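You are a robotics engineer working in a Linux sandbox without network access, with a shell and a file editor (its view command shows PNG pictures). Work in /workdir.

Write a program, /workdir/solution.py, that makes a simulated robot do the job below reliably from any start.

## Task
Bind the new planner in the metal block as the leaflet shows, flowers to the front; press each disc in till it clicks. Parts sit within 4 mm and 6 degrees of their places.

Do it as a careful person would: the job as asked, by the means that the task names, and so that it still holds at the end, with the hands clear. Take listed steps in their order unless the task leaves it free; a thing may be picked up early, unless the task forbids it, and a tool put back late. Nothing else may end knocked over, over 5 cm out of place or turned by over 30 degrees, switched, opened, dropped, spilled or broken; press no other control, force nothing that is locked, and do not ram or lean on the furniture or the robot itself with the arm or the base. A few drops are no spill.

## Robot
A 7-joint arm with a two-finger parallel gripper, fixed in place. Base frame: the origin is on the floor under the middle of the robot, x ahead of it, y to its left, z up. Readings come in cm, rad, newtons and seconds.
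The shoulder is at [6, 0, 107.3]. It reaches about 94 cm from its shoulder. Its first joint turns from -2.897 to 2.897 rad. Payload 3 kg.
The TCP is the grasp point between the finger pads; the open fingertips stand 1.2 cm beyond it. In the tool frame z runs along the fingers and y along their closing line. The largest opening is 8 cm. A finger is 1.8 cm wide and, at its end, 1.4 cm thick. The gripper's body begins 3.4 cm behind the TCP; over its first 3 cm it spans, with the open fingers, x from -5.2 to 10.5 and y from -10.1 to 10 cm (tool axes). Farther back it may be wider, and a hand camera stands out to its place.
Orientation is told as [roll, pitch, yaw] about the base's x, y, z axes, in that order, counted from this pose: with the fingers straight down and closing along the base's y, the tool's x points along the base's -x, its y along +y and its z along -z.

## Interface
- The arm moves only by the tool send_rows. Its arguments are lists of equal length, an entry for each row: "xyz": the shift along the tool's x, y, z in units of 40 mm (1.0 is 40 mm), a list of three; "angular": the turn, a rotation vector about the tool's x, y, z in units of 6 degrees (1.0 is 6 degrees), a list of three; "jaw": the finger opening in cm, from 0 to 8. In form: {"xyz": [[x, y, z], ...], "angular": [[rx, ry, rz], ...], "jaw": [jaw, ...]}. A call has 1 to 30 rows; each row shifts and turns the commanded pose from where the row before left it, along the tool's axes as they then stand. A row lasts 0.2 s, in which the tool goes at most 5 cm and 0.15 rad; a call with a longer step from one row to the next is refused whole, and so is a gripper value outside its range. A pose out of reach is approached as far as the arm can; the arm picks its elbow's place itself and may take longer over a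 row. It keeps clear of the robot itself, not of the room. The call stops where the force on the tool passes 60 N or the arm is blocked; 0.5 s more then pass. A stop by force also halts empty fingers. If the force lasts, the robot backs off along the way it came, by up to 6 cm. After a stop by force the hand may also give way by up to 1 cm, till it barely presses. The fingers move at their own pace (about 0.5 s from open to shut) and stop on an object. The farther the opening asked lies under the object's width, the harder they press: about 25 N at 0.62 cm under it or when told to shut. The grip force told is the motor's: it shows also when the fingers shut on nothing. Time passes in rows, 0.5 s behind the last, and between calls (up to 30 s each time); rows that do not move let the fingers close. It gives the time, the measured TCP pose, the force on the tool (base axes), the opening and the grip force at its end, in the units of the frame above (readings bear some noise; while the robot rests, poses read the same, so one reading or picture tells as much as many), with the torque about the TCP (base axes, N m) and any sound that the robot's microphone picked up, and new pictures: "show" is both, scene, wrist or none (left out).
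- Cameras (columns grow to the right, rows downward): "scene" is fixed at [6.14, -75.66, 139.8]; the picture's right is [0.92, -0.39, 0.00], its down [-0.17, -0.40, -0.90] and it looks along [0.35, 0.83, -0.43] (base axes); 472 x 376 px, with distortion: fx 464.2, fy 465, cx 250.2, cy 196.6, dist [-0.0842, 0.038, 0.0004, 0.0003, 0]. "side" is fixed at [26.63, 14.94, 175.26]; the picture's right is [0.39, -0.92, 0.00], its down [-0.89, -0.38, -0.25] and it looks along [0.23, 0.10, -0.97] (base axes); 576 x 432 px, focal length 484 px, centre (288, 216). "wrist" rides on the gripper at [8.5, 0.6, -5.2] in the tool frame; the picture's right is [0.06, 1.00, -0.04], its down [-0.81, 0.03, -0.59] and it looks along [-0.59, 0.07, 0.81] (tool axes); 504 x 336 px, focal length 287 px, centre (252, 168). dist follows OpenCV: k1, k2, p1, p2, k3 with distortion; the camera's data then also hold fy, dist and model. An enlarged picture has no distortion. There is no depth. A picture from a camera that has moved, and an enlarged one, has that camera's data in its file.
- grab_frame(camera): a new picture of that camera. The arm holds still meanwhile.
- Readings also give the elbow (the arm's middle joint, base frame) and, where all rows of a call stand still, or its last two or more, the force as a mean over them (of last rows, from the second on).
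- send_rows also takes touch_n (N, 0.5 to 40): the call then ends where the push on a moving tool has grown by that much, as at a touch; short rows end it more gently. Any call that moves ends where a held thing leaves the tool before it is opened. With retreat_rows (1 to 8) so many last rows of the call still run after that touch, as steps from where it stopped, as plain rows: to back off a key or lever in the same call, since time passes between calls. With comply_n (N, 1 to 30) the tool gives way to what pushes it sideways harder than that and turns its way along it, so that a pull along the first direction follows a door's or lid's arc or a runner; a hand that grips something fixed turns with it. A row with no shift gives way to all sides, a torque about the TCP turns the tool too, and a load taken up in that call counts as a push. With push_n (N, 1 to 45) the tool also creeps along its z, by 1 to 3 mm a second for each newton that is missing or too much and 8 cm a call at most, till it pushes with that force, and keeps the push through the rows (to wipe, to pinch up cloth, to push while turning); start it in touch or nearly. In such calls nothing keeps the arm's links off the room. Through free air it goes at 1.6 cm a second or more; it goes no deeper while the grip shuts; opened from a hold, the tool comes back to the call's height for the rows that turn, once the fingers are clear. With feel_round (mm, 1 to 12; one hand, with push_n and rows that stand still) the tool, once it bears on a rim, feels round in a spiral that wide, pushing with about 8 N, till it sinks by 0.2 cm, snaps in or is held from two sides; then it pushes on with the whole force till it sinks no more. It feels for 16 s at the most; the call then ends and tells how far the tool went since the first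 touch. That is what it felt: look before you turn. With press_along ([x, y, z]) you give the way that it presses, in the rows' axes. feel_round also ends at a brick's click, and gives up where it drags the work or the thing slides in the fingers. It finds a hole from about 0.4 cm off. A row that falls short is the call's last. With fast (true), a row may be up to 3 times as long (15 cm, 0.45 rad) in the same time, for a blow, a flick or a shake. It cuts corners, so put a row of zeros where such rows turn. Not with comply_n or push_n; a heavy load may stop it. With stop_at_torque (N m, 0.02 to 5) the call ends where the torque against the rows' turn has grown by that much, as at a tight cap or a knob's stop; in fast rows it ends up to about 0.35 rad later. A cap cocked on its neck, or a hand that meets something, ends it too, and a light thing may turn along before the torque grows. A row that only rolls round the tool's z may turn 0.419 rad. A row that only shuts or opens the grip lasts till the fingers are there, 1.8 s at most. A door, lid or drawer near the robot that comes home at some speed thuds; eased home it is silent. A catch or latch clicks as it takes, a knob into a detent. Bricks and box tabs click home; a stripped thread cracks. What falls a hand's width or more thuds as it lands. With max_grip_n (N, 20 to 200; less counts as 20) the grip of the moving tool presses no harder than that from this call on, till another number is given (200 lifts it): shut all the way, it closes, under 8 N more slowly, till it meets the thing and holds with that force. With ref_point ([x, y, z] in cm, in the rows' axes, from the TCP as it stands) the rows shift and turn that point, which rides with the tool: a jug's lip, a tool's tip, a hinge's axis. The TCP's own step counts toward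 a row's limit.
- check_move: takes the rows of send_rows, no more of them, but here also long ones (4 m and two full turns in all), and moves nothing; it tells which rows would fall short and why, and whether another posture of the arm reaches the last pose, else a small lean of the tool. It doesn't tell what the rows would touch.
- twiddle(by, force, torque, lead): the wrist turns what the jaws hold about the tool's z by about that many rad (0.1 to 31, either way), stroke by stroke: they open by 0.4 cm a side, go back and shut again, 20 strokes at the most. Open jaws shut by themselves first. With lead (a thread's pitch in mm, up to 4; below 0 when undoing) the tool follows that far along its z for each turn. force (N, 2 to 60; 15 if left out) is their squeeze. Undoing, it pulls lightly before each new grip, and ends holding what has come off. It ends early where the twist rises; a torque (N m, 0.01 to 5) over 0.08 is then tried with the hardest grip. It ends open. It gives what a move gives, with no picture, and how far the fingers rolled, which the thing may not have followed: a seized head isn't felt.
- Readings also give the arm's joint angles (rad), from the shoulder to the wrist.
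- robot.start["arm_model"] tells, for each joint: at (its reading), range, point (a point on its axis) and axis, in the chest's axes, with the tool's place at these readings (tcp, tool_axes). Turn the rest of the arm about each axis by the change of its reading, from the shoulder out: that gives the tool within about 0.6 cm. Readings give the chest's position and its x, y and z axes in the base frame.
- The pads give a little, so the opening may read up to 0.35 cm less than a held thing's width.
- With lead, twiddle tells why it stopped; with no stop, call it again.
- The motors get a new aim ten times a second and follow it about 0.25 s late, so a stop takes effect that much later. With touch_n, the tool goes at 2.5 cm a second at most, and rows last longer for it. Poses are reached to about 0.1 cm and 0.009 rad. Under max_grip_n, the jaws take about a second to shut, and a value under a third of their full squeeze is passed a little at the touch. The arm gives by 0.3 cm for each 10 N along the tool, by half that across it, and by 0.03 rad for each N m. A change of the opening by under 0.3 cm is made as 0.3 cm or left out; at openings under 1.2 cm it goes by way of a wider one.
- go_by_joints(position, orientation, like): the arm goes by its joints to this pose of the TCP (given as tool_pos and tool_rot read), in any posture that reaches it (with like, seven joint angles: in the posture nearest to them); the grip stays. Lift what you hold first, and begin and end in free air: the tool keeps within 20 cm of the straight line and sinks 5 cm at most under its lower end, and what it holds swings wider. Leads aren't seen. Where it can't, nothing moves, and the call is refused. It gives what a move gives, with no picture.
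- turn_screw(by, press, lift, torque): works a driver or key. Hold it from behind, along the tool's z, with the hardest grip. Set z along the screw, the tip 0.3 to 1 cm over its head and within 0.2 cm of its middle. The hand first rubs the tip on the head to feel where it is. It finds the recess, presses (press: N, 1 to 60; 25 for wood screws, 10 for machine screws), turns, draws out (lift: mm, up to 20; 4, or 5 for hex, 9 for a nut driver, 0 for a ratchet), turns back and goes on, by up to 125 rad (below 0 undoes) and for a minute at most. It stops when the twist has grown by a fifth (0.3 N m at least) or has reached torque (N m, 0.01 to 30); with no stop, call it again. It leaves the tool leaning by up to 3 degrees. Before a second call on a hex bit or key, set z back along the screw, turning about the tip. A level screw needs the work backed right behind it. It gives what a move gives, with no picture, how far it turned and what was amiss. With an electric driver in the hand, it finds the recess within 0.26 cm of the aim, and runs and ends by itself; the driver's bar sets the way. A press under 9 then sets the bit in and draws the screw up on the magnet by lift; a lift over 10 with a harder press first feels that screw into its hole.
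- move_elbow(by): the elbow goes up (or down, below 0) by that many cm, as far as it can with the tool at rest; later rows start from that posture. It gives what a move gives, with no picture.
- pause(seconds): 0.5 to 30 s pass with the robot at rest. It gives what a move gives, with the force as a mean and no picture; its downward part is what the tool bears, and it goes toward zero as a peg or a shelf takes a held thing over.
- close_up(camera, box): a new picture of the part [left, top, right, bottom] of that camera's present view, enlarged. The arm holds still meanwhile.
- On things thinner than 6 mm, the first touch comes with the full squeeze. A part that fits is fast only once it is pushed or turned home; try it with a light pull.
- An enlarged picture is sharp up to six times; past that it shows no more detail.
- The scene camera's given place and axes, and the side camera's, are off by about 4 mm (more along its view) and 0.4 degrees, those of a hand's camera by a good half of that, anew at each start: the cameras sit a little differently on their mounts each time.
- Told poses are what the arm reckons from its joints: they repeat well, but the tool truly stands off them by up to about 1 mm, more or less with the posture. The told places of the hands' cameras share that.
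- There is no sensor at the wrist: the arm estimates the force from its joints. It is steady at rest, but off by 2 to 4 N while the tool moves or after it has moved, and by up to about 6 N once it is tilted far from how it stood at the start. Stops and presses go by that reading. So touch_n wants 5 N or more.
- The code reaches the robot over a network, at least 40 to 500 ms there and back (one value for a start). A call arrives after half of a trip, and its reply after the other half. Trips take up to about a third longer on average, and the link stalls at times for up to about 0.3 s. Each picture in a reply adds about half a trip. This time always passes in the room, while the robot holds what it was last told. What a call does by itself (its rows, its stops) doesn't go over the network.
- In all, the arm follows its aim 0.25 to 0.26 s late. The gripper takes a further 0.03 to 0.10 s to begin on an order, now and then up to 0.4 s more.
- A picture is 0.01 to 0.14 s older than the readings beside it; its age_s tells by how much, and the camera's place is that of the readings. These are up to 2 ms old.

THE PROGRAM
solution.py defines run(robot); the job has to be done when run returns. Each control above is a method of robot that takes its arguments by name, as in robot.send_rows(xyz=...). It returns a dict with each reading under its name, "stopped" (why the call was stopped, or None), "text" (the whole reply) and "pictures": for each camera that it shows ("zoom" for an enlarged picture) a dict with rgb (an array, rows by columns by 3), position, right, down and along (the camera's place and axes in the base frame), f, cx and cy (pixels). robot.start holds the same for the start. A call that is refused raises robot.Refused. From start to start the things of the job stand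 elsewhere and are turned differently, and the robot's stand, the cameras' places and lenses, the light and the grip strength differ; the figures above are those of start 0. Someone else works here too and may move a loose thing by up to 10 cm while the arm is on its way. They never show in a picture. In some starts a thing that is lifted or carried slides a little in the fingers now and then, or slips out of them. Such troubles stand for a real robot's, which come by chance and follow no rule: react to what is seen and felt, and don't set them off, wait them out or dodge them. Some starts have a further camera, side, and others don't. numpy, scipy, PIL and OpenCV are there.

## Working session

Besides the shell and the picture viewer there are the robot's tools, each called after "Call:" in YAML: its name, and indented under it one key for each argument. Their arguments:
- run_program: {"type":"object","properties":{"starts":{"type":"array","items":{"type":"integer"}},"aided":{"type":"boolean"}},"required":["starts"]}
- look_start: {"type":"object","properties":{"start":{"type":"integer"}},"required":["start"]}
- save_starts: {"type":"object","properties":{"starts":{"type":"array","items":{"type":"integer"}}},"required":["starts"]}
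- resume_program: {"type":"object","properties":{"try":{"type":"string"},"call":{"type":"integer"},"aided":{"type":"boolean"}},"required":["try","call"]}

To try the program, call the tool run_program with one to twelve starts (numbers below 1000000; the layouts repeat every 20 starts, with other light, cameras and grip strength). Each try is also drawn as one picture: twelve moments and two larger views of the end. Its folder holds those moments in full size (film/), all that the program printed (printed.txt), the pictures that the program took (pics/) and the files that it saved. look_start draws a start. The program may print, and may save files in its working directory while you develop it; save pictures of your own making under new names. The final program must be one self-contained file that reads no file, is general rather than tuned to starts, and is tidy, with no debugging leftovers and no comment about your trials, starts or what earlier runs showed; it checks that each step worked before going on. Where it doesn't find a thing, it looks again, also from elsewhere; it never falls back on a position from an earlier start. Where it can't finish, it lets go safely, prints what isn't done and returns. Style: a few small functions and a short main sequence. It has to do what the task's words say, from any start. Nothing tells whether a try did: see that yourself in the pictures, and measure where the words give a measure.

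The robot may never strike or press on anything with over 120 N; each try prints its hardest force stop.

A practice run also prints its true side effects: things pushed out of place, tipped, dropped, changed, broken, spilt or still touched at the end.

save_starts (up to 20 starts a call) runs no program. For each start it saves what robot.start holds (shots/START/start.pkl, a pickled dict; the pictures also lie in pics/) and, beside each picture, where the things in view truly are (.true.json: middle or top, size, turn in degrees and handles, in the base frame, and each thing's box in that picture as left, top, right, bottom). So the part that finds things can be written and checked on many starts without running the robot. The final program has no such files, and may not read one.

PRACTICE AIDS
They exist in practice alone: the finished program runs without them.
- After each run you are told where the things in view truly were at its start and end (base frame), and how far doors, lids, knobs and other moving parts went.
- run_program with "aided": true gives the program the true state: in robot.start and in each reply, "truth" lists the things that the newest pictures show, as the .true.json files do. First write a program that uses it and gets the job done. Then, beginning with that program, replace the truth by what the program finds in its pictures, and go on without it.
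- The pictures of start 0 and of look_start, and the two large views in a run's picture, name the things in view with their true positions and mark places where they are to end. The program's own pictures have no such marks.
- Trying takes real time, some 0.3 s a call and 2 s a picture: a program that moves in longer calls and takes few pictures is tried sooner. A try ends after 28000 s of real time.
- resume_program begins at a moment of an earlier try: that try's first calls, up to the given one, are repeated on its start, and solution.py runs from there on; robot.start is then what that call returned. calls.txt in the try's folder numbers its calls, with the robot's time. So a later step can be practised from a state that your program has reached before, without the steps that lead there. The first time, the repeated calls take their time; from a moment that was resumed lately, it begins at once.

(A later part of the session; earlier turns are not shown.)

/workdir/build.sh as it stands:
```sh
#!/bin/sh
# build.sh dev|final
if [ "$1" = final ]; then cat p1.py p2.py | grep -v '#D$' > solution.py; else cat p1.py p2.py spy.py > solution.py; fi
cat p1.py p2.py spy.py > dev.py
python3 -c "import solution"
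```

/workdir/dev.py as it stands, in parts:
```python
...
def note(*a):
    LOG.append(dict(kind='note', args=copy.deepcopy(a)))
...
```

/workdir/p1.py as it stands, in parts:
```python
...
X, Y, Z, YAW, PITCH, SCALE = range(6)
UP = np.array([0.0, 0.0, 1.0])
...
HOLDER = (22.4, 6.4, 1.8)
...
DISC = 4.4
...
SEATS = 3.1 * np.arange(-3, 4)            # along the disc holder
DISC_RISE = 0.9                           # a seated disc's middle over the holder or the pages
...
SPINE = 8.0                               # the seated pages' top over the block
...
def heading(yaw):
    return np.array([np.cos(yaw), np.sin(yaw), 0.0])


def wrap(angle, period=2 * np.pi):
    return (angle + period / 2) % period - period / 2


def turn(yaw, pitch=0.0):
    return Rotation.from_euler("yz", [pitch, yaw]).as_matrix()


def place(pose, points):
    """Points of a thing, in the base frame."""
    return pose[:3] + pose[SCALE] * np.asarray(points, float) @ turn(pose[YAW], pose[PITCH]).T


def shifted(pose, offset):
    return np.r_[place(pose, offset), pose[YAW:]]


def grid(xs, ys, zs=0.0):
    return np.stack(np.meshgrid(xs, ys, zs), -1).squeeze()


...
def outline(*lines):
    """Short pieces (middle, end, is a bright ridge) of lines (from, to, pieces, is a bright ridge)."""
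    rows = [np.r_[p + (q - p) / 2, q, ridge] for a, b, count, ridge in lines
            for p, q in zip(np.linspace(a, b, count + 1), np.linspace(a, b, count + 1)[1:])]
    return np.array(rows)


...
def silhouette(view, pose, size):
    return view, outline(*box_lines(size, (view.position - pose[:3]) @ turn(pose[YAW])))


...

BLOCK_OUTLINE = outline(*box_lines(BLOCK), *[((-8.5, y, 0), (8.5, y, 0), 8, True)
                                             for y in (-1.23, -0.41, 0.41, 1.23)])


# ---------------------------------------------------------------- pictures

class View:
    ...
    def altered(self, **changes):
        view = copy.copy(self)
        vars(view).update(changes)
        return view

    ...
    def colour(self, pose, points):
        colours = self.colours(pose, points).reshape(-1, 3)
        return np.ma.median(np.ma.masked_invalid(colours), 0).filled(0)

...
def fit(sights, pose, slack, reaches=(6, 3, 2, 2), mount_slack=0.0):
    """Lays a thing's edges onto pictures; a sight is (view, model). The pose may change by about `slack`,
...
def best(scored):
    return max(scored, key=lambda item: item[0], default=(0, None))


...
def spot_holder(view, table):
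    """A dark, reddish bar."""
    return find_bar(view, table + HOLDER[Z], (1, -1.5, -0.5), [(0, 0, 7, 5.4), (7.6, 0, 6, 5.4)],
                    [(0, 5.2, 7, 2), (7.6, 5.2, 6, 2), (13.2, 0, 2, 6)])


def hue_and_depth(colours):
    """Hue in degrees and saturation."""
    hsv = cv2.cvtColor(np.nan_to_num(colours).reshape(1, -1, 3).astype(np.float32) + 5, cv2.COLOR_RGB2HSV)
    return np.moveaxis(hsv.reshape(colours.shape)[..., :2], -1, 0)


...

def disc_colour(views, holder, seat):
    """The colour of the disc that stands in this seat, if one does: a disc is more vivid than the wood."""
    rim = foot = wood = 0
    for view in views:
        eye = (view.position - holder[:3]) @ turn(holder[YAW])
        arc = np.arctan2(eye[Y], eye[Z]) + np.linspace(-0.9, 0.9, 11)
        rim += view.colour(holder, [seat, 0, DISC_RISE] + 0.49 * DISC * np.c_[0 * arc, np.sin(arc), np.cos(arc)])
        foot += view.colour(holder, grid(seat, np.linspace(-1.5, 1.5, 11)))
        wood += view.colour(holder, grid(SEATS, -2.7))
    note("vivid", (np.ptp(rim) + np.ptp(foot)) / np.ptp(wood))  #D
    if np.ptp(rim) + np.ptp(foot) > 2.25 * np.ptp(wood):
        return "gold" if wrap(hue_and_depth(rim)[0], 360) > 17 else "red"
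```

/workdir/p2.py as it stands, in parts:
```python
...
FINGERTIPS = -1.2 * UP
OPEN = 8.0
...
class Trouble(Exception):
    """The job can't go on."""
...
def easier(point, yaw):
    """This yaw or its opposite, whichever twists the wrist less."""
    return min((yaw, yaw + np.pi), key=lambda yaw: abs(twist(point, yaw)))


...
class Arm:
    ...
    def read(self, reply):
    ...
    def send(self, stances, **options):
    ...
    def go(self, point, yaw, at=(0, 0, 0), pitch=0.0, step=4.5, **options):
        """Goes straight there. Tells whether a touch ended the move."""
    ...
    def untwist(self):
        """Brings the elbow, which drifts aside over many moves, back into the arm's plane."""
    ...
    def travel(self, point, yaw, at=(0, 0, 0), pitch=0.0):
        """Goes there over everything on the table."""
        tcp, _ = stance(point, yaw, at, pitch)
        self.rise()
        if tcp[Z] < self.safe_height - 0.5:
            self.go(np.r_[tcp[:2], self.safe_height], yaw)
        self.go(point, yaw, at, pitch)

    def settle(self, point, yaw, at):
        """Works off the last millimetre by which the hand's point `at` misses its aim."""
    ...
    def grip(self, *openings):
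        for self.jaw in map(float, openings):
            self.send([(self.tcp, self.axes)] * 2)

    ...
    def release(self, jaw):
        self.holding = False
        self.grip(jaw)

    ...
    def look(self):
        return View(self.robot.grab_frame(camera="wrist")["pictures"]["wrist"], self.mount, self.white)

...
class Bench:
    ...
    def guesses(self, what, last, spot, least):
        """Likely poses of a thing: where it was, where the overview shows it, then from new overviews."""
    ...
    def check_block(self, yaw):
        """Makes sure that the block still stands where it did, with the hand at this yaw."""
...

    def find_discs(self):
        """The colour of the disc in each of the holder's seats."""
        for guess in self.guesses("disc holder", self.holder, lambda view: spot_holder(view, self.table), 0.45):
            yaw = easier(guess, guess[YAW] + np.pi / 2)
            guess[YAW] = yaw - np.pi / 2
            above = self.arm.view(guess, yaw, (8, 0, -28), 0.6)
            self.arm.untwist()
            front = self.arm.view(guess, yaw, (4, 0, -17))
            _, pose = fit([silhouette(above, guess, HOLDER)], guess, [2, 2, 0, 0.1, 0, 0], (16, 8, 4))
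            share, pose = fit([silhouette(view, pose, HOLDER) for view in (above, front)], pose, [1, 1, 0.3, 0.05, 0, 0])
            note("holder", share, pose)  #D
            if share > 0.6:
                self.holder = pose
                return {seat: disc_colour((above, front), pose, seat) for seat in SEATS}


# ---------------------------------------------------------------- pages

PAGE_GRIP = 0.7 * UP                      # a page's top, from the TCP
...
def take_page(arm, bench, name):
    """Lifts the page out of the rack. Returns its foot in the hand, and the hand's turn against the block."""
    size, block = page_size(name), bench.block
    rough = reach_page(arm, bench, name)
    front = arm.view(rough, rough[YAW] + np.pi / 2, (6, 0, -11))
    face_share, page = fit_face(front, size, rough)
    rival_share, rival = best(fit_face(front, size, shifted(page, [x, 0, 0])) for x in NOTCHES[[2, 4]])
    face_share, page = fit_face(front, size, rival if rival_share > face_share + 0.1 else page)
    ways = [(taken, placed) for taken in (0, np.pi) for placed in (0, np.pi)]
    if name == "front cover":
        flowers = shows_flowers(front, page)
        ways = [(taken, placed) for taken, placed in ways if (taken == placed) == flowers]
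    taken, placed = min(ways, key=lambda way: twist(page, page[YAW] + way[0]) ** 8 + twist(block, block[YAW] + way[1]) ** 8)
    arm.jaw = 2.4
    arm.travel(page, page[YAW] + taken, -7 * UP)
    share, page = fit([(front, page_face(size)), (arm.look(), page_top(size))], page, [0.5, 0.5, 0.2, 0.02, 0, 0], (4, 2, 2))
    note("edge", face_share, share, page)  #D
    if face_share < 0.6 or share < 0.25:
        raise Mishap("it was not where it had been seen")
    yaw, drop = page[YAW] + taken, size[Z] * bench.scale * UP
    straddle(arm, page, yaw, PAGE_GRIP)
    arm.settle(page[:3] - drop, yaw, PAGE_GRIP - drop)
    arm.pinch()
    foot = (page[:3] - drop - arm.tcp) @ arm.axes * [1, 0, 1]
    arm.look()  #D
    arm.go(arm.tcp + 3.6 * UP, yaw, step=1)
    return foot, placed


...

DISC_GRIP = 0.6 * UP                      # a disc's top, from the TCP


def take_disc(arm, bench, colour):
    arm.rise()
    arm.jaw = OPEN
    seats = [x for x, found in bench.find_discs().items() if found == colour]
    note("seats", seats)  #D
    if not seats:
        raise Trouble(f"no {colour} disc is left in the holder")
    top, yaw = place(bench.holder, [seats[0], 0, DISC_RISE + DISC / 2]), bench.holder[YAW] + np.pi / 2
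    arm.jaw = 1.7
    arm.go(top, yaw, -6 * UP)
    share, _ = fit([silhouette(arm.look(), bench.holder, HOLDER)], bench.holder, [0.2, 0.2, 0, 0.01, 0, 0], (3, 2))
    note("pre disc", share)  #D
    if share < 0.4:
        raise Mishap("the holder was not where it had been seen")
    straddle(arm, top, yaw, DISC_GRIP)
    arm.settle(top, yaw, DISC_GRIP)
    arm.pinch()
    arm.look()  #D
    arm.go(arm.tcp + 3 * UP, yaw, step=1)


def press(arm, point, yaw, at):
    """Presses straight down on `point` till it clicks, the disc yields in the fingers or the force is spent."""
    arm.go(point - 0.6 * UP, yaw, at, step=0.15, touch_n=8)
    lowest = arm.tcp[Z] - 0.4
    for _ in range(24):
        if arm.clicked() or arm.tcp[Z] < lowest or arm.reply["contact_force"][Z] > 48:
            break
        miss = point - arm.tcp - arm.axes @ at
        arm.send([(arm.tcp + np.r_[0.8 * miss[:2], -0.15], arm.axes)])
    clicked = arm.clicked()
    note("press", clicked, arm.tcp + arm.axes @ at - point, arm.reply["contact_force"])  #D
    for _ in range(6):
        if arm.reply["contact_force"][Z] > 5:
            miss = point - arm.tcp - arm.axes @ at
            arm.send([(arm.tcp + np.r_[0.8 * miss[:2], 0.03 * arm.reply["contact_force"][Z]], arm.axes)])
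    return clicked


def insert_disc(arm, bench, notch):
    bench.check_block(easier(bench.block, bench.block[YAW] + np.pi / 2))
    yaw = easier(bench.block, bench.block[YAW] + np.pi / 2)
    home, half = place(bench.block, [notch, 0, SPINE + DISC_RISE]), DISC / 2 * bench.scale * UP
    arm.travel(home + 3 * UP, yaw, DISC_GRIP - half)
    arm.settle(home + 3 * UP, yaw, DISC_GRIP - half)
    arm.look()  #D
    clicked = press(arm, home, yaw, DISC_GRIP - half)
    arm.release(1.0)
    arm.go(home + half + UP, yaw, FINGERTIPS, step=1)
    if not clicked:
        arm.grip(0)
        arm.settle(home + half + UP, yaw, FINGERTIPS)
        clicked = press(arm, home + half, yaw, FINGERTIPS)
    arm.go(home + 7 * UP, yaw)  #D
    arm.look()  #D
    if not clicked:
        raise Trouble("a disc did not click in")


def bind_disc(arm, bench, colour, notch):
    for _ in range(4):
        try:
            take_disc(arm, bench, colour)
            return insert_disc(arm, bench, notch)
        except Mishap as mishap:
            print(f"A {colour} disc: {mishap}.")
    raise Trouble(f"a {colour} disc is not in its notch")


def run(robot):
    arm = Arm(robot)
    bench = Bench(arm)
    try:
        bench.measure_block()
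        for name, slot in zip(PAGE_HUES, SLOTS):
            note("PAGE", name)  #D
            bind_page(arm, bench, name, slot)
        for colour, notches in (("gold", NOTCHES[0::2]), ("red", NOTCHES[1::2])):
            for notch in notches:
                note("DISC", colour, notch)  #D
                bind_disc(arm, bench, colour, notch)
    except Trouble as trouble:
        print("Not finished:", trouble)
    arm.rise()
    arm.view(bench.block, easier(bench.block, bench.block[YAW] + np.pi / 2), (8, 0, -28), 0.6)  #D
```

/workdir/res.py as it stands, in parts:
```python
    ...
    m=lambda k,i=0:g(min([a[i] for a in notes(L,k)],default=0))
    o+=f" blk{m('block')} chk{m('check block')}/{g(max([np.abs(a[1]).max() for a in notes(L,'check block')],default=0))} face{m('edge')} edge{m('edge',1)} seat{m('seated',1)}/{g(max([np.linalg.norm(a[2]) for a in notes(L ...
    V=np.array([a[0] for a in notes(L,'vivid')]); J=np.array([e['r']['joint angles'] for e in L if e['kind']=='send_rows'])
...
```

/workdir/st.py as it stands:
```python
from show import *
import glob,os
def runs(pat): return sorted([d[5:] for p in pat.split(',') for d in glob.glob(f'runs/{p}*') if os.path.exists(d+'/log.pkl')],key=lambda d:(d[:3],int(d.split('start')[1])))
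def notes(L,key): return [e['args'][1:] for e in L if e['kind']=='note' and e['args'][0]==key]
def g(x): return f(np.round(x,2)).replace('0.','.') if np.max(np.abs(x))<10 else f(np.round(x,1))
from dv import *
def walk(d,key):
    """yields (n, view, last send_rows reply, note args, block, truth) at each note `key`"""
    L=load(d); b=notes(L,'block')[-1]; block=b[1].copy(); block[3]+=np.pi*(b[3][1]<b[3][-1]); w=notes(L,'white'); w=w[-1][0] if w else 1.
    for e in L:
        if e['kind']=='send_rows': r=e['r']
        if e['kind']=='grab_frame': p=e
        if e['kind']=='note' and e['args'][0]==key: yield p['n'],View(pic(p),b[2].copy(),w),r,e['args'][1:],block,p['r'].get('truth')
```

```bash
cd /workdir && python3 - <<'E'
s=open('p1.py').read()
s=s.replace('''                                             for y in (-1.23, -0.41, 0.41, 1.23)])
''','''                                             for y in (-1.23, -0.41, 0.41, 1.23)])
DISC_FLANKS = outline(*[(*rim(side * np.r_[a, a + 0.12]), 1, False)
                        for side in (-1, 1) for a in np.arange(0.8, 1.6, 0.12)])
''')
s=s.replace('''BLOCK_OUTLINE = outline(''','''def rim(angles):
    """Points on an upright disc's rim, counted from its top."""
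    return DISC / 2 * np.c_[0 * angles, np.sin(angles), np.cos(angles)]


BLOCK_OUTLINE = outline(''')
i=s.index('def disc_colour')
s=s[:i]+'''def fit_holder(view, pose):
    dimmed = view.altered(rgb=view.rgb / 5)   # so that faint edges don't count
    return best(fit([silhouette(dimmed, pose, HOLDER)], shifted(pose, offset), [1, 1, 0.05, 0.05, 0, 0], (5, 3, 2))
                for offset in grid(np.linspace(-1.8, 1.8, 7), [-0.6, 0, 0.6]).reshape(-1, 3))


def disc_colour(views, holder, seat):
    """The colour of the disc that stands in this seat, if one does: a disc is more vivid than the wood."""
    crown = foot = wood = 0
    for view in views:
        eye = (view.position - holder[:3]) @ turn(holder[YAW])
        arc = np.arctan2(eye[Y], eye[Z]) + np.linspace(-0.9, 0.9, 11)
        crown += view.colour(holder, [seat, 0, DISC_RISE] + 0.98 * rim(arc))
        foot += view.colour(holder, grid(seat, np.linspace(-1.5, 1.5, 11)))
        wood += view.colour(holder, grid(SEATS, -2.7))
    note("vivid", (np.ptp(crown) + np.ptp(foot)) / np.ptp(wood))  #D
    if np.ptp(crown) + np.ptp(foot) > 2.25 * np.ptp(wood):
        return "gold" if wrap(hue_and_depth(crown)[0], 360) > 17 else "red"
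'''
open('p1.py','w').write(s)
s=open('p2.py').read()
a=s.index('    def find_discs'); b=s.index('# ---------------------------------------------------------------- pages')
s=s[:a]+'''    def find_discs(self):
        """The colour of the disc in each of the holder's seats."""
        for guess in self.guesses("disc holder", self.holder, lambda view: spot_holder(view, self.table), 0.4):
            above = self.arm.view(guess, easier(guess, guess[YAW] + np.pi / 2), (8, 0, -28), 0.6)
            self.arm.untwist()
            seen = spot_holder(above, self.table)[1]
            if np.linalg.norm(seen[:2] - guess[:2]) < 12:
                guess = seen
            yaw = easier(guess, guess[YAW] + np.pi / 2)
            front = self.arm.view(guess, yaw, (4, 0, -17))
            share, pose = fit_holder(front, np.r_[guess[:2], self.table + HOLDER[Z] * self.scale, yaw - np.pi / 2, 0, self.scale])
            note("holder", share, pose)  #D
            if share > 0.8:
                self.holder = pose
                return {seat: disc_colour((above, front), pose, seat) for seat in SEATS}


'''+s[b:]
s=s.replace("DISC_GRIP = 0.6 * UP ","DISC_GRIP = 0.45 * UP")
s=s.replace('''    top, yaw = place(bench.holder, [seats[0], 0, DISC_RISE + DISC / 2]), bench.holder[YAW] + np.pi / 2
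    arm.jaw = 1.7
    arm.go(top, yaw, -6 * UP)
''','''    seat, yaw = shifted(bench.holder, [seats[0], 0, DISC_RISE]), bench.holder[YAW] + np.pi / 2
    face = arm.view(seat, easier(seat, seat[YAW]), (4, 0, -14))
    share, disc = fit([(face, DISC_FLANKS)], seat, [0.2, 0.2, 0, 0, 0, 0], (5, 3, 2))
    rolled = np.clip((disc - seat)[:3] @ heading(yaw), -0.3, 0.3) * (share > 0.5)
    note("rolled", share, rolled, disc)  #D
    top = place(seat, [0, rolled, DISC / 2])
    arm.jaw = 1.7
    arm.travel(top, yaw, -6 * UP)
''')
s=s.replace("[0.2, 0.2, 0, 0.01, 0, 0], (3, 2))\n    note(\"pre disc\"","[0.2, 0.2, 0.1, 0.01, 0, 0], (3, 2))\n    note(\"pre disc\"")
s=s.replace('''    arm.look()  #D
    arm.go(arm.tcp + 3 * UP, yaw, step=1)
''','''    middle = (top - DISC / 2 * bench.scale * UP - arm.tcp) @ arm.axes * [1, 0, 1]
    arm.look()  #D
    arm.go(arm.tcp + 3 * UP, yaw, step=1)
    return middle
''')
a=s.index('def press('); b=s.index('def bind_disc')
s=s[:a]+'''def press(arm, point, yaw, at):
    """Presses straight down on `point` till it clicks, the disc yields in the fingers or the force is spent."""
    def step(rise):
        miss = point - arm.tcp - arm.axes @ at
        arm.send([(arm.tcp + np.r_[0.8 * miss[:2], rise], arm.axes)])

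    arm.go(point - 0.6 * UP, yaw, at, step=0.15, touch_n=8)
    for _ in range(40):
        if arm.clicked() or arm.tcp[Z] + at[Z] < point[Z] - 0.8 or arm.reply["contact_force"][Z] > 47:
            break
        step(-0.2)
    clicked = arm.clicked()
    note("press", clicked, arm.tcp + arm.axes @ at - point, arm.reply["contact_force"])  #D
    for _ in range(6):
        if arm.reply["contact_force"][Z] > 5:
            step(0.03 * arm.reply["contact_force"][Z])
            clicked |= arm.clicked()
    return clicked


def insert_disc(arm, bench, notch, middle):
    bench.check_block(easier(bench.block, bench.block[YAW] + np.pi / 2))
    yaw = easier(bench.block, bench.block[YAW] + np.pi / 2)
    homes = place(bench.block, grid(notch, [0, 0.2, -0.2], SPINE + DISC_RISE))
    top = homes[0] + DISC / 2 * bench.scale * UP
    arm.travel(homes[0] + 3 * UP, yaw, middle)
    arm.settle(homes[0] + 3 * UP, yaw, middle)
    arm.look()  #D
    for home in homes:
        clicked = press(arm, home, yaw, middle)
        if clicked or arm.tcp[Z] + middle[Z] < home[Z] - 0.6:
            break
        arm.go(arm.tcp + 0.6 * UP, yaw, step=0.3)
    arm.release(1.0)
    arm.go(top + UP, yaw, FINGERTIPS, step=1)
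    if not clicked:
        arm.grip(0)
        arm.settle(top + UP, yaw, FINGERTIPS)
        clicked = press(arm, top, yaw, FINGERTIPS)
    arm.go(home + 7 * UP, yaw)  #D
    arm.look()  #D
    if not clicked:
        raise Trouble("a disc did not click in")


'''+s[b:]
s=s.replace('''            take_disc(arm, bench, colour)
            return insert_disc(arm, bench, notch)
''','''            return insert_disc(arm, bench, notch, take_disc(arm, bench, colour))
''')
s=s.replace("    arm.view(bench.block, easier(bench.block, bench.block[YAW] + np.pi / 2), (8, 0, -28), 0.6)  #D","    arm.jaw = arm.jaw and OPEN  #D\n    arm.view(bench.block, easier(bench.block, bench.block[YAW] + np.pi / 2), (8, 0, -28), 0.6)  #D")
open('p2.py','w').write(s)
s=open('res.py').read().replace(" pre{m('pre disc')}"," pre{m('pre disc')} roll{m('rolled')}"); open('res.py','w').write(s)
E
./build.sh dev
```

```text
(no output)
```

Call:
run_program:
  starts: [129,132,133,136,143,146,157,158]
  aided: true

```text
start 129: the program ran to its end; ended at 771 s after 485 calls; force stops 0; side effects: none; picture: runs/017_start129/film.png
truly, at the start (base frame, cm): binding block middle [70.9, 35.0, 75.6], turned -127.0 degrees; front cover middle [52.0, 65.0, 79.9], turned -78.0 degrees; pink section middle [60.0, 66.7, 79.5], turned 102.0 degrees; yellow section middle [56.0, 65.9, 79.5], turned 102.0 degrees; blue section middle [44.2, 63.3, 79.5], turned 102.0 degrees; back cover middle [48.0, 64.1, 79.9], turned -78.0 degrees; binding disc middle [74.9, 14.3, 75.8], turned -81.0 degrees; binding disc middle [76.9, 1.9, 75.8], turned -81.0 degrees; binding disc middle [75.4, 11.2, 75.8], turned -81.0 degrees; binding disc middle [77.9, -4.3, 75.8], turned -81.0 degrees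; binding disc middle [77.4, -1.2, 75.8], turned -82.0 degrees; binding disc middle [75.9, 8.1, 75.8], turned -79.0 degrees; binding disc middle [76.4, 5.0, 75.8], turned -81.0 degrees; disc rack middle [76.5, 5.0, 73.9], turned -81.0 degrees
truly, at the end (base frame, cm): binding block middle [70.9, 35.0, 75.6], turned -127.0 degrees; front cover middle [69.6, 36.0, 79.9], turned -127.0 degrees; pink section middle [70.3, 35.5, 80.3], turned 53.0 degrees; yellow section middle [70.9, 35.0, 80.3], turned 53.0 degrees; blue section middle [71.5, 34.5, 80.3], turned 53.0 degrees; back cover middle [72.1, 34.1, 79.9], turned -127.0 degrees; binding disc middle [75.6, 41.1, 87.1], turned 53.0 degrees; binding disc middle [70.9, 35.0, 87.1], turned 52.0 degrees; binding disc middle [72.5, 37.0, 87.1], turned 53.0 degrees; binding disc middle [67.8, 30.9, 87.1], turned 52.0 degrees; binding disc middle [66.2, 28.8, 87.1], turned 53.0 degrees; binding disc middle [74.0, 39.0, 87.1], turned 53.0 degrees; binding disc middle [69.3, 32.9, 87.1], turned 53.0 degrees; leaflet middle [92.2, 47.2, 86.7], turned -83.0 degrees; page rack middle [51.3, 65.0, 74.7], turned -78.0 degrees

start 132: the program ran to its end; ended at 630 s after 458 calls; force stops 0; side effects: none; picture: runs/017_start132/film.png
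truly, at the start (base frame, cm): binding block middle [38.3, 55.2, 77.0], turned 53.0 degrees; front cover middle [16.4, 72.4, 81.1], turned -50.0 degrees; pink section middle [19.4, 74.9, 80.8], turned -50.0 degrees; yellow section middle [10.6, 67.5, 80.8], turned 130.0 degrees; blue section middle [22.3, 77.4, 80.8], turned -50.0 degrees; back cover middle [13.4, 69.9, 81.1], turned -50.0 degrees; binding disc middle [57.0, 46.0, 77.2], turned 114.0 degrees; binding disc middle [60.5, 37.8, 77.2], turned 111.0 degrees; binding disc middle [58.1, 43.3, 77.2], turned 114.0 degrees; binding disc middle [61.7, 35.1, 77.2], turned -66.0 degrees; binding disc middle [64.1, 29.6, 77.2], turned -66.0 degrees; binding disc middle [59.3, 40.5, 77.2], turned -66.0 degrees; binding disc middle [62.9, 32.4, 77.2], turned -66.0 degrees; disc rack middle [60.5, 37.8, 75.4], turned -66.0 degrees
truly, at the end (base frame, cm): binding block middle [38.3, 55.2, 77.0], turned 53.0 degrees; front cover middle [39.6, 54.2, 81.1], turned 53.0 degrees; pink section middle [38.9, 54.7, 81.4], turned -127.0 degrees; yellow section middle [38.4, 55.2, 81.4], turned 53.0 degrees; blue section middle [37.7, 55.7, 81.4], turned -127.0 degrees; back cover middle [37.1, 56.1, 81.1], turned -127.0 degrees; binding disc middle [34.0, 49.4, 87.9], turned -127.0 degrees; binding disc middle [38.4, 55.2, 87.9], turned -127.0 degrees; binding disc middle [36.9, 53.3, 87.9], turned -127.0 degrees; binding disc middle [41.3, 59.1, 87.9], turned 53.0 degrees; binding disc middle [42.8, 61.0, 87.9], turned 53.0 degrees; binding disc middle [35.4, 51.3, 87.9], turned 53.0 degrees; binding disc middle [39.8, 57.1, 87.9], turned 53.0 degrees; page rack middle [16.3, 72.3, 76.2], turned -51.0 degrees;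 leaflet middle [65.3, 67.8, 87.4], turned -33.0 degrees

start 133: the program ran to its end; ended at 664 s after 505 calls; force stops 0; side effects: none; picture: runs/017_start133/film.png
truly, at the start (base frame, cm): binding block middle [73.4, 21.4, 76.6], turned 105.0 degrees; front cover middle [66.2, 48.3, 80.6], turned -85.0 degrees; pink section middle [69.9, 48.7, 80.3], turned -85.0 degrees; yellow section middle [58.8, 47.7, 80.3], turned 95.0 degrees; blue section middle [73.6, 49.0, 80.3], turned -85.0 degrees; back cover middle [62.4, 48.0, 80.6], turned -85.0 degrees; binding disc middle [72.7, -5.5, 76.8], turned 134.0 degrees; binding disc middle [68.7, -1.4, 76.8], turned 134.0 degrees; binding disc middle [64.7, 2.7, 76.8], turned 134.0 degrees; binding disc middle [62.7, 4.8, 76.8], turned 134.0 degrees; binding disc middle [66.7, 0.7, 76.8], turned 134.0 degrees; binding disc middle [74.7, -7.6, 76.8], turned 134.0 degrees; binding disc middle [70.7, -3.5, 76.8], turned -47.0 degrees; disc rack middle [68.7, -1.4, 75.2], turned -46.0 degrees
truly, at the end (base frame, cm): binding block middle [73.4, 21.4, 76.6], turned 105.0 degrees; front cover middle [74.8, 21.7, 80.6], turned 105.0 degrees; pink section middle [74.1, 21.6, 81.0], turned -75.0 degrees; yellow section middle [73.4, 21.4, 81.0], turned 105.0 degrees; blue section middle [72.7, 21.2, 81.0], turned -75.0 degrees; back cover middle [72.1, 21.0, 80.6], turned -75.0 degrees; binding disc middle [71.5, 28.2, 87.2], turned 106.0 degrees; binding disc middle [73.4, 21.4, 87.2], turned 105.0 degrees; binding disc middle [75.3, 14.5, 87.2], turned 105.0 degrees; binding disc middle [74.6, 16.8, 87.2], turned 105.0 degrees; binding disc middle [74.0, 19.1, 87.2], turned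 105.0 degrees; binding disc middle [72.1, 25.9, 87.2], turned 106.0 degrees; binding disc middle [72.8, 23.6, 87.2], turned -74.0 degrees; leaflet middle [94.3, 34.5, 86.6], turned -72.0 degrees; disc rack middle [68.8, -1.5, 75.2], turned -46.0 degrees; page rack middle [65.8, 48.3, 75.9], turned -85.0 degrees

start 136: the program ran to its end; ended at 463 s after 317 calls; force stops 0; side effects: none; picture: runs/017_start136/film.png
truly, at the start (base frame, cm): binding block middle [33.9, 42.4, 76.5], turned 90.0 degrees; front cover middle [8.3, 62.7, 80.6], turned -56.0 degrees; pink section middle [14.7, 67.2, 80.3], turned 124.0 degrees; yellow section middle [11.6, 65.0, 80.3], turned -56.0 degrees; blue section middle [2.0, 58.4, 80.3], turned -56.0 degrees; back cover middle [5.1, 60.5, 80.6], turned -56.0 degrees; binding disc middle [54.1, 27.0, 76.7], turned -42.0 degrees; binding disc middle [56.4, 25.0, 76.7], turned -42.0 degrees; binding disc middle [47.5, 33.0, 76.7], turned 140.0 degrees; binding disc middle [45.3, 35.0, 76.7], turned -42.0 degrees; binding disc middle [58.6, 23.0, 76.7], turned -42.0 degrees; binding disc middle [49.7, 31.0, 76.7], turned -42.0 degrees; binding disc middle [51.9, 29.0, 76.7], turned 138.0 degrees; disc rack middle [51.9, 29.0, 74.9], turned -42.0 degrees
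truly, at the end (base frame, cm): binding block middle [33.7, 42.3, 76.5], turned 89.0 degrees; front cover middle [35.2, 42.2, 80.6], turned 89.0 degrees; pink section middle [34.6, 42.3, 81.0], turned 89.0 degrees; yellow section middle [33.6, 42.3, 81.0], turned -91.0 degrees; blue section middle [32.9, 42.3, 81.0], turned -90.0 degrees; back cover middle [32.1, 42.4, 80.6], turned -91.0 degrees; binding disc middle [54.2, 27.1, 76.7], turned -42.0 degrees; binding disc middle [56.4, 25.1, 76.7], turned -42.0 degrees; binding disc middle [34.0, 34.7, 87.4], turned -90.0 degrees; binding disc middle [45.4, 35.1, 76.7], turned -42.0 degrees; binding disc middle [58.7, 23.1, 76.7], turned -42.0 degrees; binding disc middle [49.8, 31.1, 76.7], turned -42.0 degrees; binding disc middle [51.8, 28.9, 76.7], turned 138.0 degrees; leaflet middle [50.2, 62.3, 87.3], turned -55.0 degrees; page rack middle [8.3, 62.7, 75.7], turned -56.0 degrees; disc rack middle [51.9, 29.0, 74.9], turned -42.0 degrees
Not finished: a disc did not click in

start 143: the program ran to its end; ended at 509 s after 351 calls; force stops 0; side effects: none; picture: runs/017_start143/film.png
truly, at the start (base frame, cm): binding block middle [30.1, 75.0, 76.0], turned 173.0 degrees; front cover middle [-0.9, 67.6, 80.2], turned 0.0 degrees; pink section middle [-0.9, 71.6, 79.9], turned 0.0 degrees; yellow section middle [-0.8, 75.5, 79.9], turned 0.0 degrees; blue section middle [-1.0, 59.9, 79.9], turned 180.0 degrees; back cover middle [-0.9, 63.7, 80.2], turned 0.0 degrees; binding disc middle [35.4, 52.8, 76.2], turned 176.0 degrees; binding disc middle [41.4, 52.4, 76.2], turned 176.0 degrees; binding disc middle [38.4, 52.6, 76.2], turned 176.0 degrees; binding disc middle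 [50.4, 51.8, 76.2], turned 176.0 degrees; binding disc middle [47.4, 52.0, 76.2], turned -2.0 degrees; binding disc middle [44.4, 52.2, 76.2], turned -4.0 degrees; binding disc middle [53.4, 51.6, 76.2], turned -4.0 degrees; disc rack middle [44.4, 52.2, 74.5], turned -4.0 degrees
truly, at the end (base frame, cm): binding block middle [30.1, 74.8, 76.0], turned 172.0 degrees; front cover middle [30.3, 76.4, 80.2], turned 172.0 degrees; pink section middle [30.2, 75.8, 80.6], turned -8.0 degrees; yellow section middle [30.0, 74.7, 80.6], turned -8.0 degrees; blue section middle [29.9, 74.1, 80.6], turned 172.0 degrees; back cover middle [29.8, 73.4, 80.2], turned -8.0 degrees; binding disc middle [37.3, 74.2, 87.1], turned 171.0 degrees; binding disc middle [41.4, 52.3, 76.2], turned 176.0 degrees; binding disc middle [38.4, 52.5, 76.2], turned 176.0 degrees; binding disc middle [50.4, 51.9, 76.2], turned 176.0 degrees; binding disc middle [47.4, 52.1, 76.2], turned -2.0 degrees; binding disc middle [44.4, 52.1, 76.2], turned -4.0 degrees; binding disc middle [53.4, 51.7, 76.2], turned -4.0 degrees; leaflet middle [33.5, 99.8, 87.8], turned 5.0 degrees; disc rack middle [44.4, 52.2, 74.5], turned -4.0 degrees; page rack middle [-0.9, 67.2, 75.3], turned 0.0 degrees
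Not finished: a disc did not click in

start 146: the program ran to its end; ended at 862 s after 476 calls; force stops 0; side effects: none; picture: runs/017_start146/film.png
truly, at the start (base frame, cm): binding block middle [65.0, 3.2, 75.7], turned 73.0 degrees; front cover middle [79.2, 27.4, 79.8], turned -105.0 degrees; pink section middle [83.0, 26.4, 79.5], turned -105.0 degrees; yellow section middle [71.8, 29.4, 79.5], turned 75.0 degrees; blue section middle [86.8, 25.4, 79.5], turned -105.0 degrees; back cover middle [75.4, 28.4, 79.8], turned -105.0 degrees; binding disc middle [66.3, -22.9, 75.9], turned 87.0 degrees; binding disc middle [65.6, -34.9, 75.9], turned 87.0 degrees; binding disc middle [65.2, -40.9, 75.9], turned 87.0 degrees; binding disc middle [65.4, -37.9, 75.9], turned 87.0 degrees; binding disc middle [66.1, -25.9, 75.9], turned 87.0 degrees; binding disc middle [65.9, -28.9, 75.9], turned 87.0 degrees; binding disc middle [65.7, -31.9, 75.9], turned 87.0 degrees
truly, at the end (base frame, cm): binding block middle [65.0, 3.2, 75.7], turned 73.0 degrees; front cover middle [66.5, 2.8, 79.8], turned 73.0 degrees; pink section middle [65.7, 3.0, 80.2], turned -107.0 degrees; yellow section middle [64.9, 3.3, 80.2], turned 73.0 degrees; blue section middle [64.2, 3.5, 80.2], turned -107.0 degrees; back cover middle [63.5, 3.7, 79.8], turned -107.0 degrees; binding disc middle [62.8, -3.8, 86.8], turned 74.0 degrees; binding disc middle [64.9, 3.3, 86.8], turned 73.0 degrees; binding disc middle [67.1, 10.4, 86.8], turned 73.0 degrees; binding disc middle [66.4, 8.0, 86.8], turned 73.0 degrees; binding disc middle [64.2, 0.9, 86.8], turned 74.0 degrees; binding disc middle [63.5, -1.5, 86.8], turned 74.0 degrees; binding disc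 middle [65.6, 5.6, 86.8], turned 73.0 degrees; leaflet middle [99.7, -11.8, 86.4], turned -83.0 degrees; page rack middle [79.0, 27.4, 74.9], turned -107.0 degrees

start 157: the program ran to its end; ended at 452 s after 345 calls; force stops 0; side effects: none; picture: runs/017_start157/film.png
truly, at the start (base frame, cm): binding block middle [17.8, 56.1, 77.3], turned 38.0 degrees; front cover middle [2.2, 69.1, 81.7], turned -18.0 degrees; pink section middle [1.0, 65.3, 81.3], turned 162.0 degrees; yellow section middle [4.7, 76.9, 81.3], turned -18.0 degrees; blue section middle [5.9, 80.8, 81.3], turned -18.0 degrees; back cover middle [3.4, 72.9, 81.7], turned -18.0 degrees; binding disc middle [31.3, 47.1, 77.5], turned -34.0 degrees; binding disc middle [39.2, 41.8, 77.5], turned -34.0 degrees; binding disc middle [33.9, 45.3, 77.5], turned -34.0 degrees; binding disc middle [44.4, 38.3, 77.5], turned -34.0 degrees; binding disc middle [36.5, 43.6, 77.5], turned -35.0 degrees; binding disc middle [47.0, 36.6, 77.5], turned -34.0 degrees; binding disc middle [41.8, 40.1, 77.5], turned -34.0 degrees; disc rack middle [39.2, 42.0, 75.7], turned -34.0 degrees
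truly, at the end (base frame, cm): binding block middle [17.8, 55.6, 77.3], turned 40.0 degrees; front cover middle [18.9, 54.3, 81.7], turned 40.0 degrees; pink section middle [18.3, 54.9, 82.0], turned 40.0 degrees; yellow section middle [17.9, 55.5, 82.0], turned -140.0 degrees; blue section middle [17.2, 56.4, 82.0], turned -140.0 degrees; back cover middle [16.8, 56.9, 81.7], turned -140.0 degrees; binding disc middle [11.6, 51.0, 88.8], turned 38.0 degrees; binding disc middle [39.2, 41.8, 77.5], turned -34.0 degrees; binding disc middle [33.9, 45.3, 77.5], turned -34.0 degrees; binding disc middle [44.4, 38.3, 77.5], turned -34.0 degrees; binding disc middle [36.5, 43.6, 77.5], turned -35.0 degrees; binding disc middle [47.0, 36.6, 77.5], turned -34.0 degrees; binding disc middle [41.8, 40.1, 77.5], turned -34.0 degrees; page rack middle [3.3, 72.4, 76.5], turned -18.0 degrees; leaflet middle [35.8, 87.1, 87.4], turned -27.0 degrees
Not finished: a disc did not click in

start 158: the program ran to its end; ended at 744 s after 540 calls; force stops 0; side effects: none; picture: runs/017_start158/film.png
truly, at the start (base frame, cm): binding block middle [35.8, 44.1, 77.4], turned 46.0 degrees; front cover middle [24.0, 74.0, 81.9], turned -51.0 degrees; pink section middle [27.3, 76.7, 81.5], turned -51.0 degrees; yellow section middle [17.5, 68.7, 81.5], turned 129.0 degrees; blue section middle [30.5, 79.4, 81.5], turned -51.0 degrees; back cover middle [20.7, 71.3, 81.9], turned -51.0 degrees; binding disc middle [48.5, 25.0, 77.6], turned -55.0 degrees; binding disc middle [56.1, 14.4, 77.6], turned -55.0 degrees; binding disc middle [50.4, 22.4, 77.6], turned -55.0 degrees; binding disc middle [58.0, 11.8, 77.6], turned -55.0 degrees; binding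 disc middle [52.3, 19.7, 77.6], turned -55.0 degrees; binding disc middle [59.9, 9.1, 77.6], turned -55.0 degrees; binding disc middle [54.2, 17.1, 77.6], turned -55.0 degrees; disc rack middle [54.1, 17.0, 75.7], turned -55.0 degrees
truly, at the end (base frame, cm): binding block middle [35.8, 44.1, 77.4], turned 46.0 degrees; front cover middle [36.9, 42.9, 81.9], turned 46.0 degrees; pink section middle [36.4, 43.4, 82.3], turned -134.0 degrees; yellow section middle [35.7, 44.1, 82.3], turned 46.0 degrees; blue section middle [35.1, 44.6, 82.3], turned -134.0 degrees; back cover middle [34.5, 45.2, 81.9], turned -134.0 degrees; binding disc middle [30.2, 38.3, 89.4], turned 46.0 degrees; binding disc middle [32.0, 40.2, 89.4], turned 46.0 degrees; binding disc middle [33.9, 42.2, 89.4], turned 46.0 degrees; binding disc middle [35.7, 44.1, 89.4], turned 46.0 degrees; binding disc middle [37.6, 46.0, 89.4], turned 46.0 degrees; binding disc middle [39.4, 47.9, 89.4], turned 46.0 degrees; binding disc middle [41.3, 49.8, 89.4], turned 47.0 degrees; page rack middle [23.7, 73.6, 76.5], turned -52.0 degrees
A gold disc: it slipped from the fingers.
```

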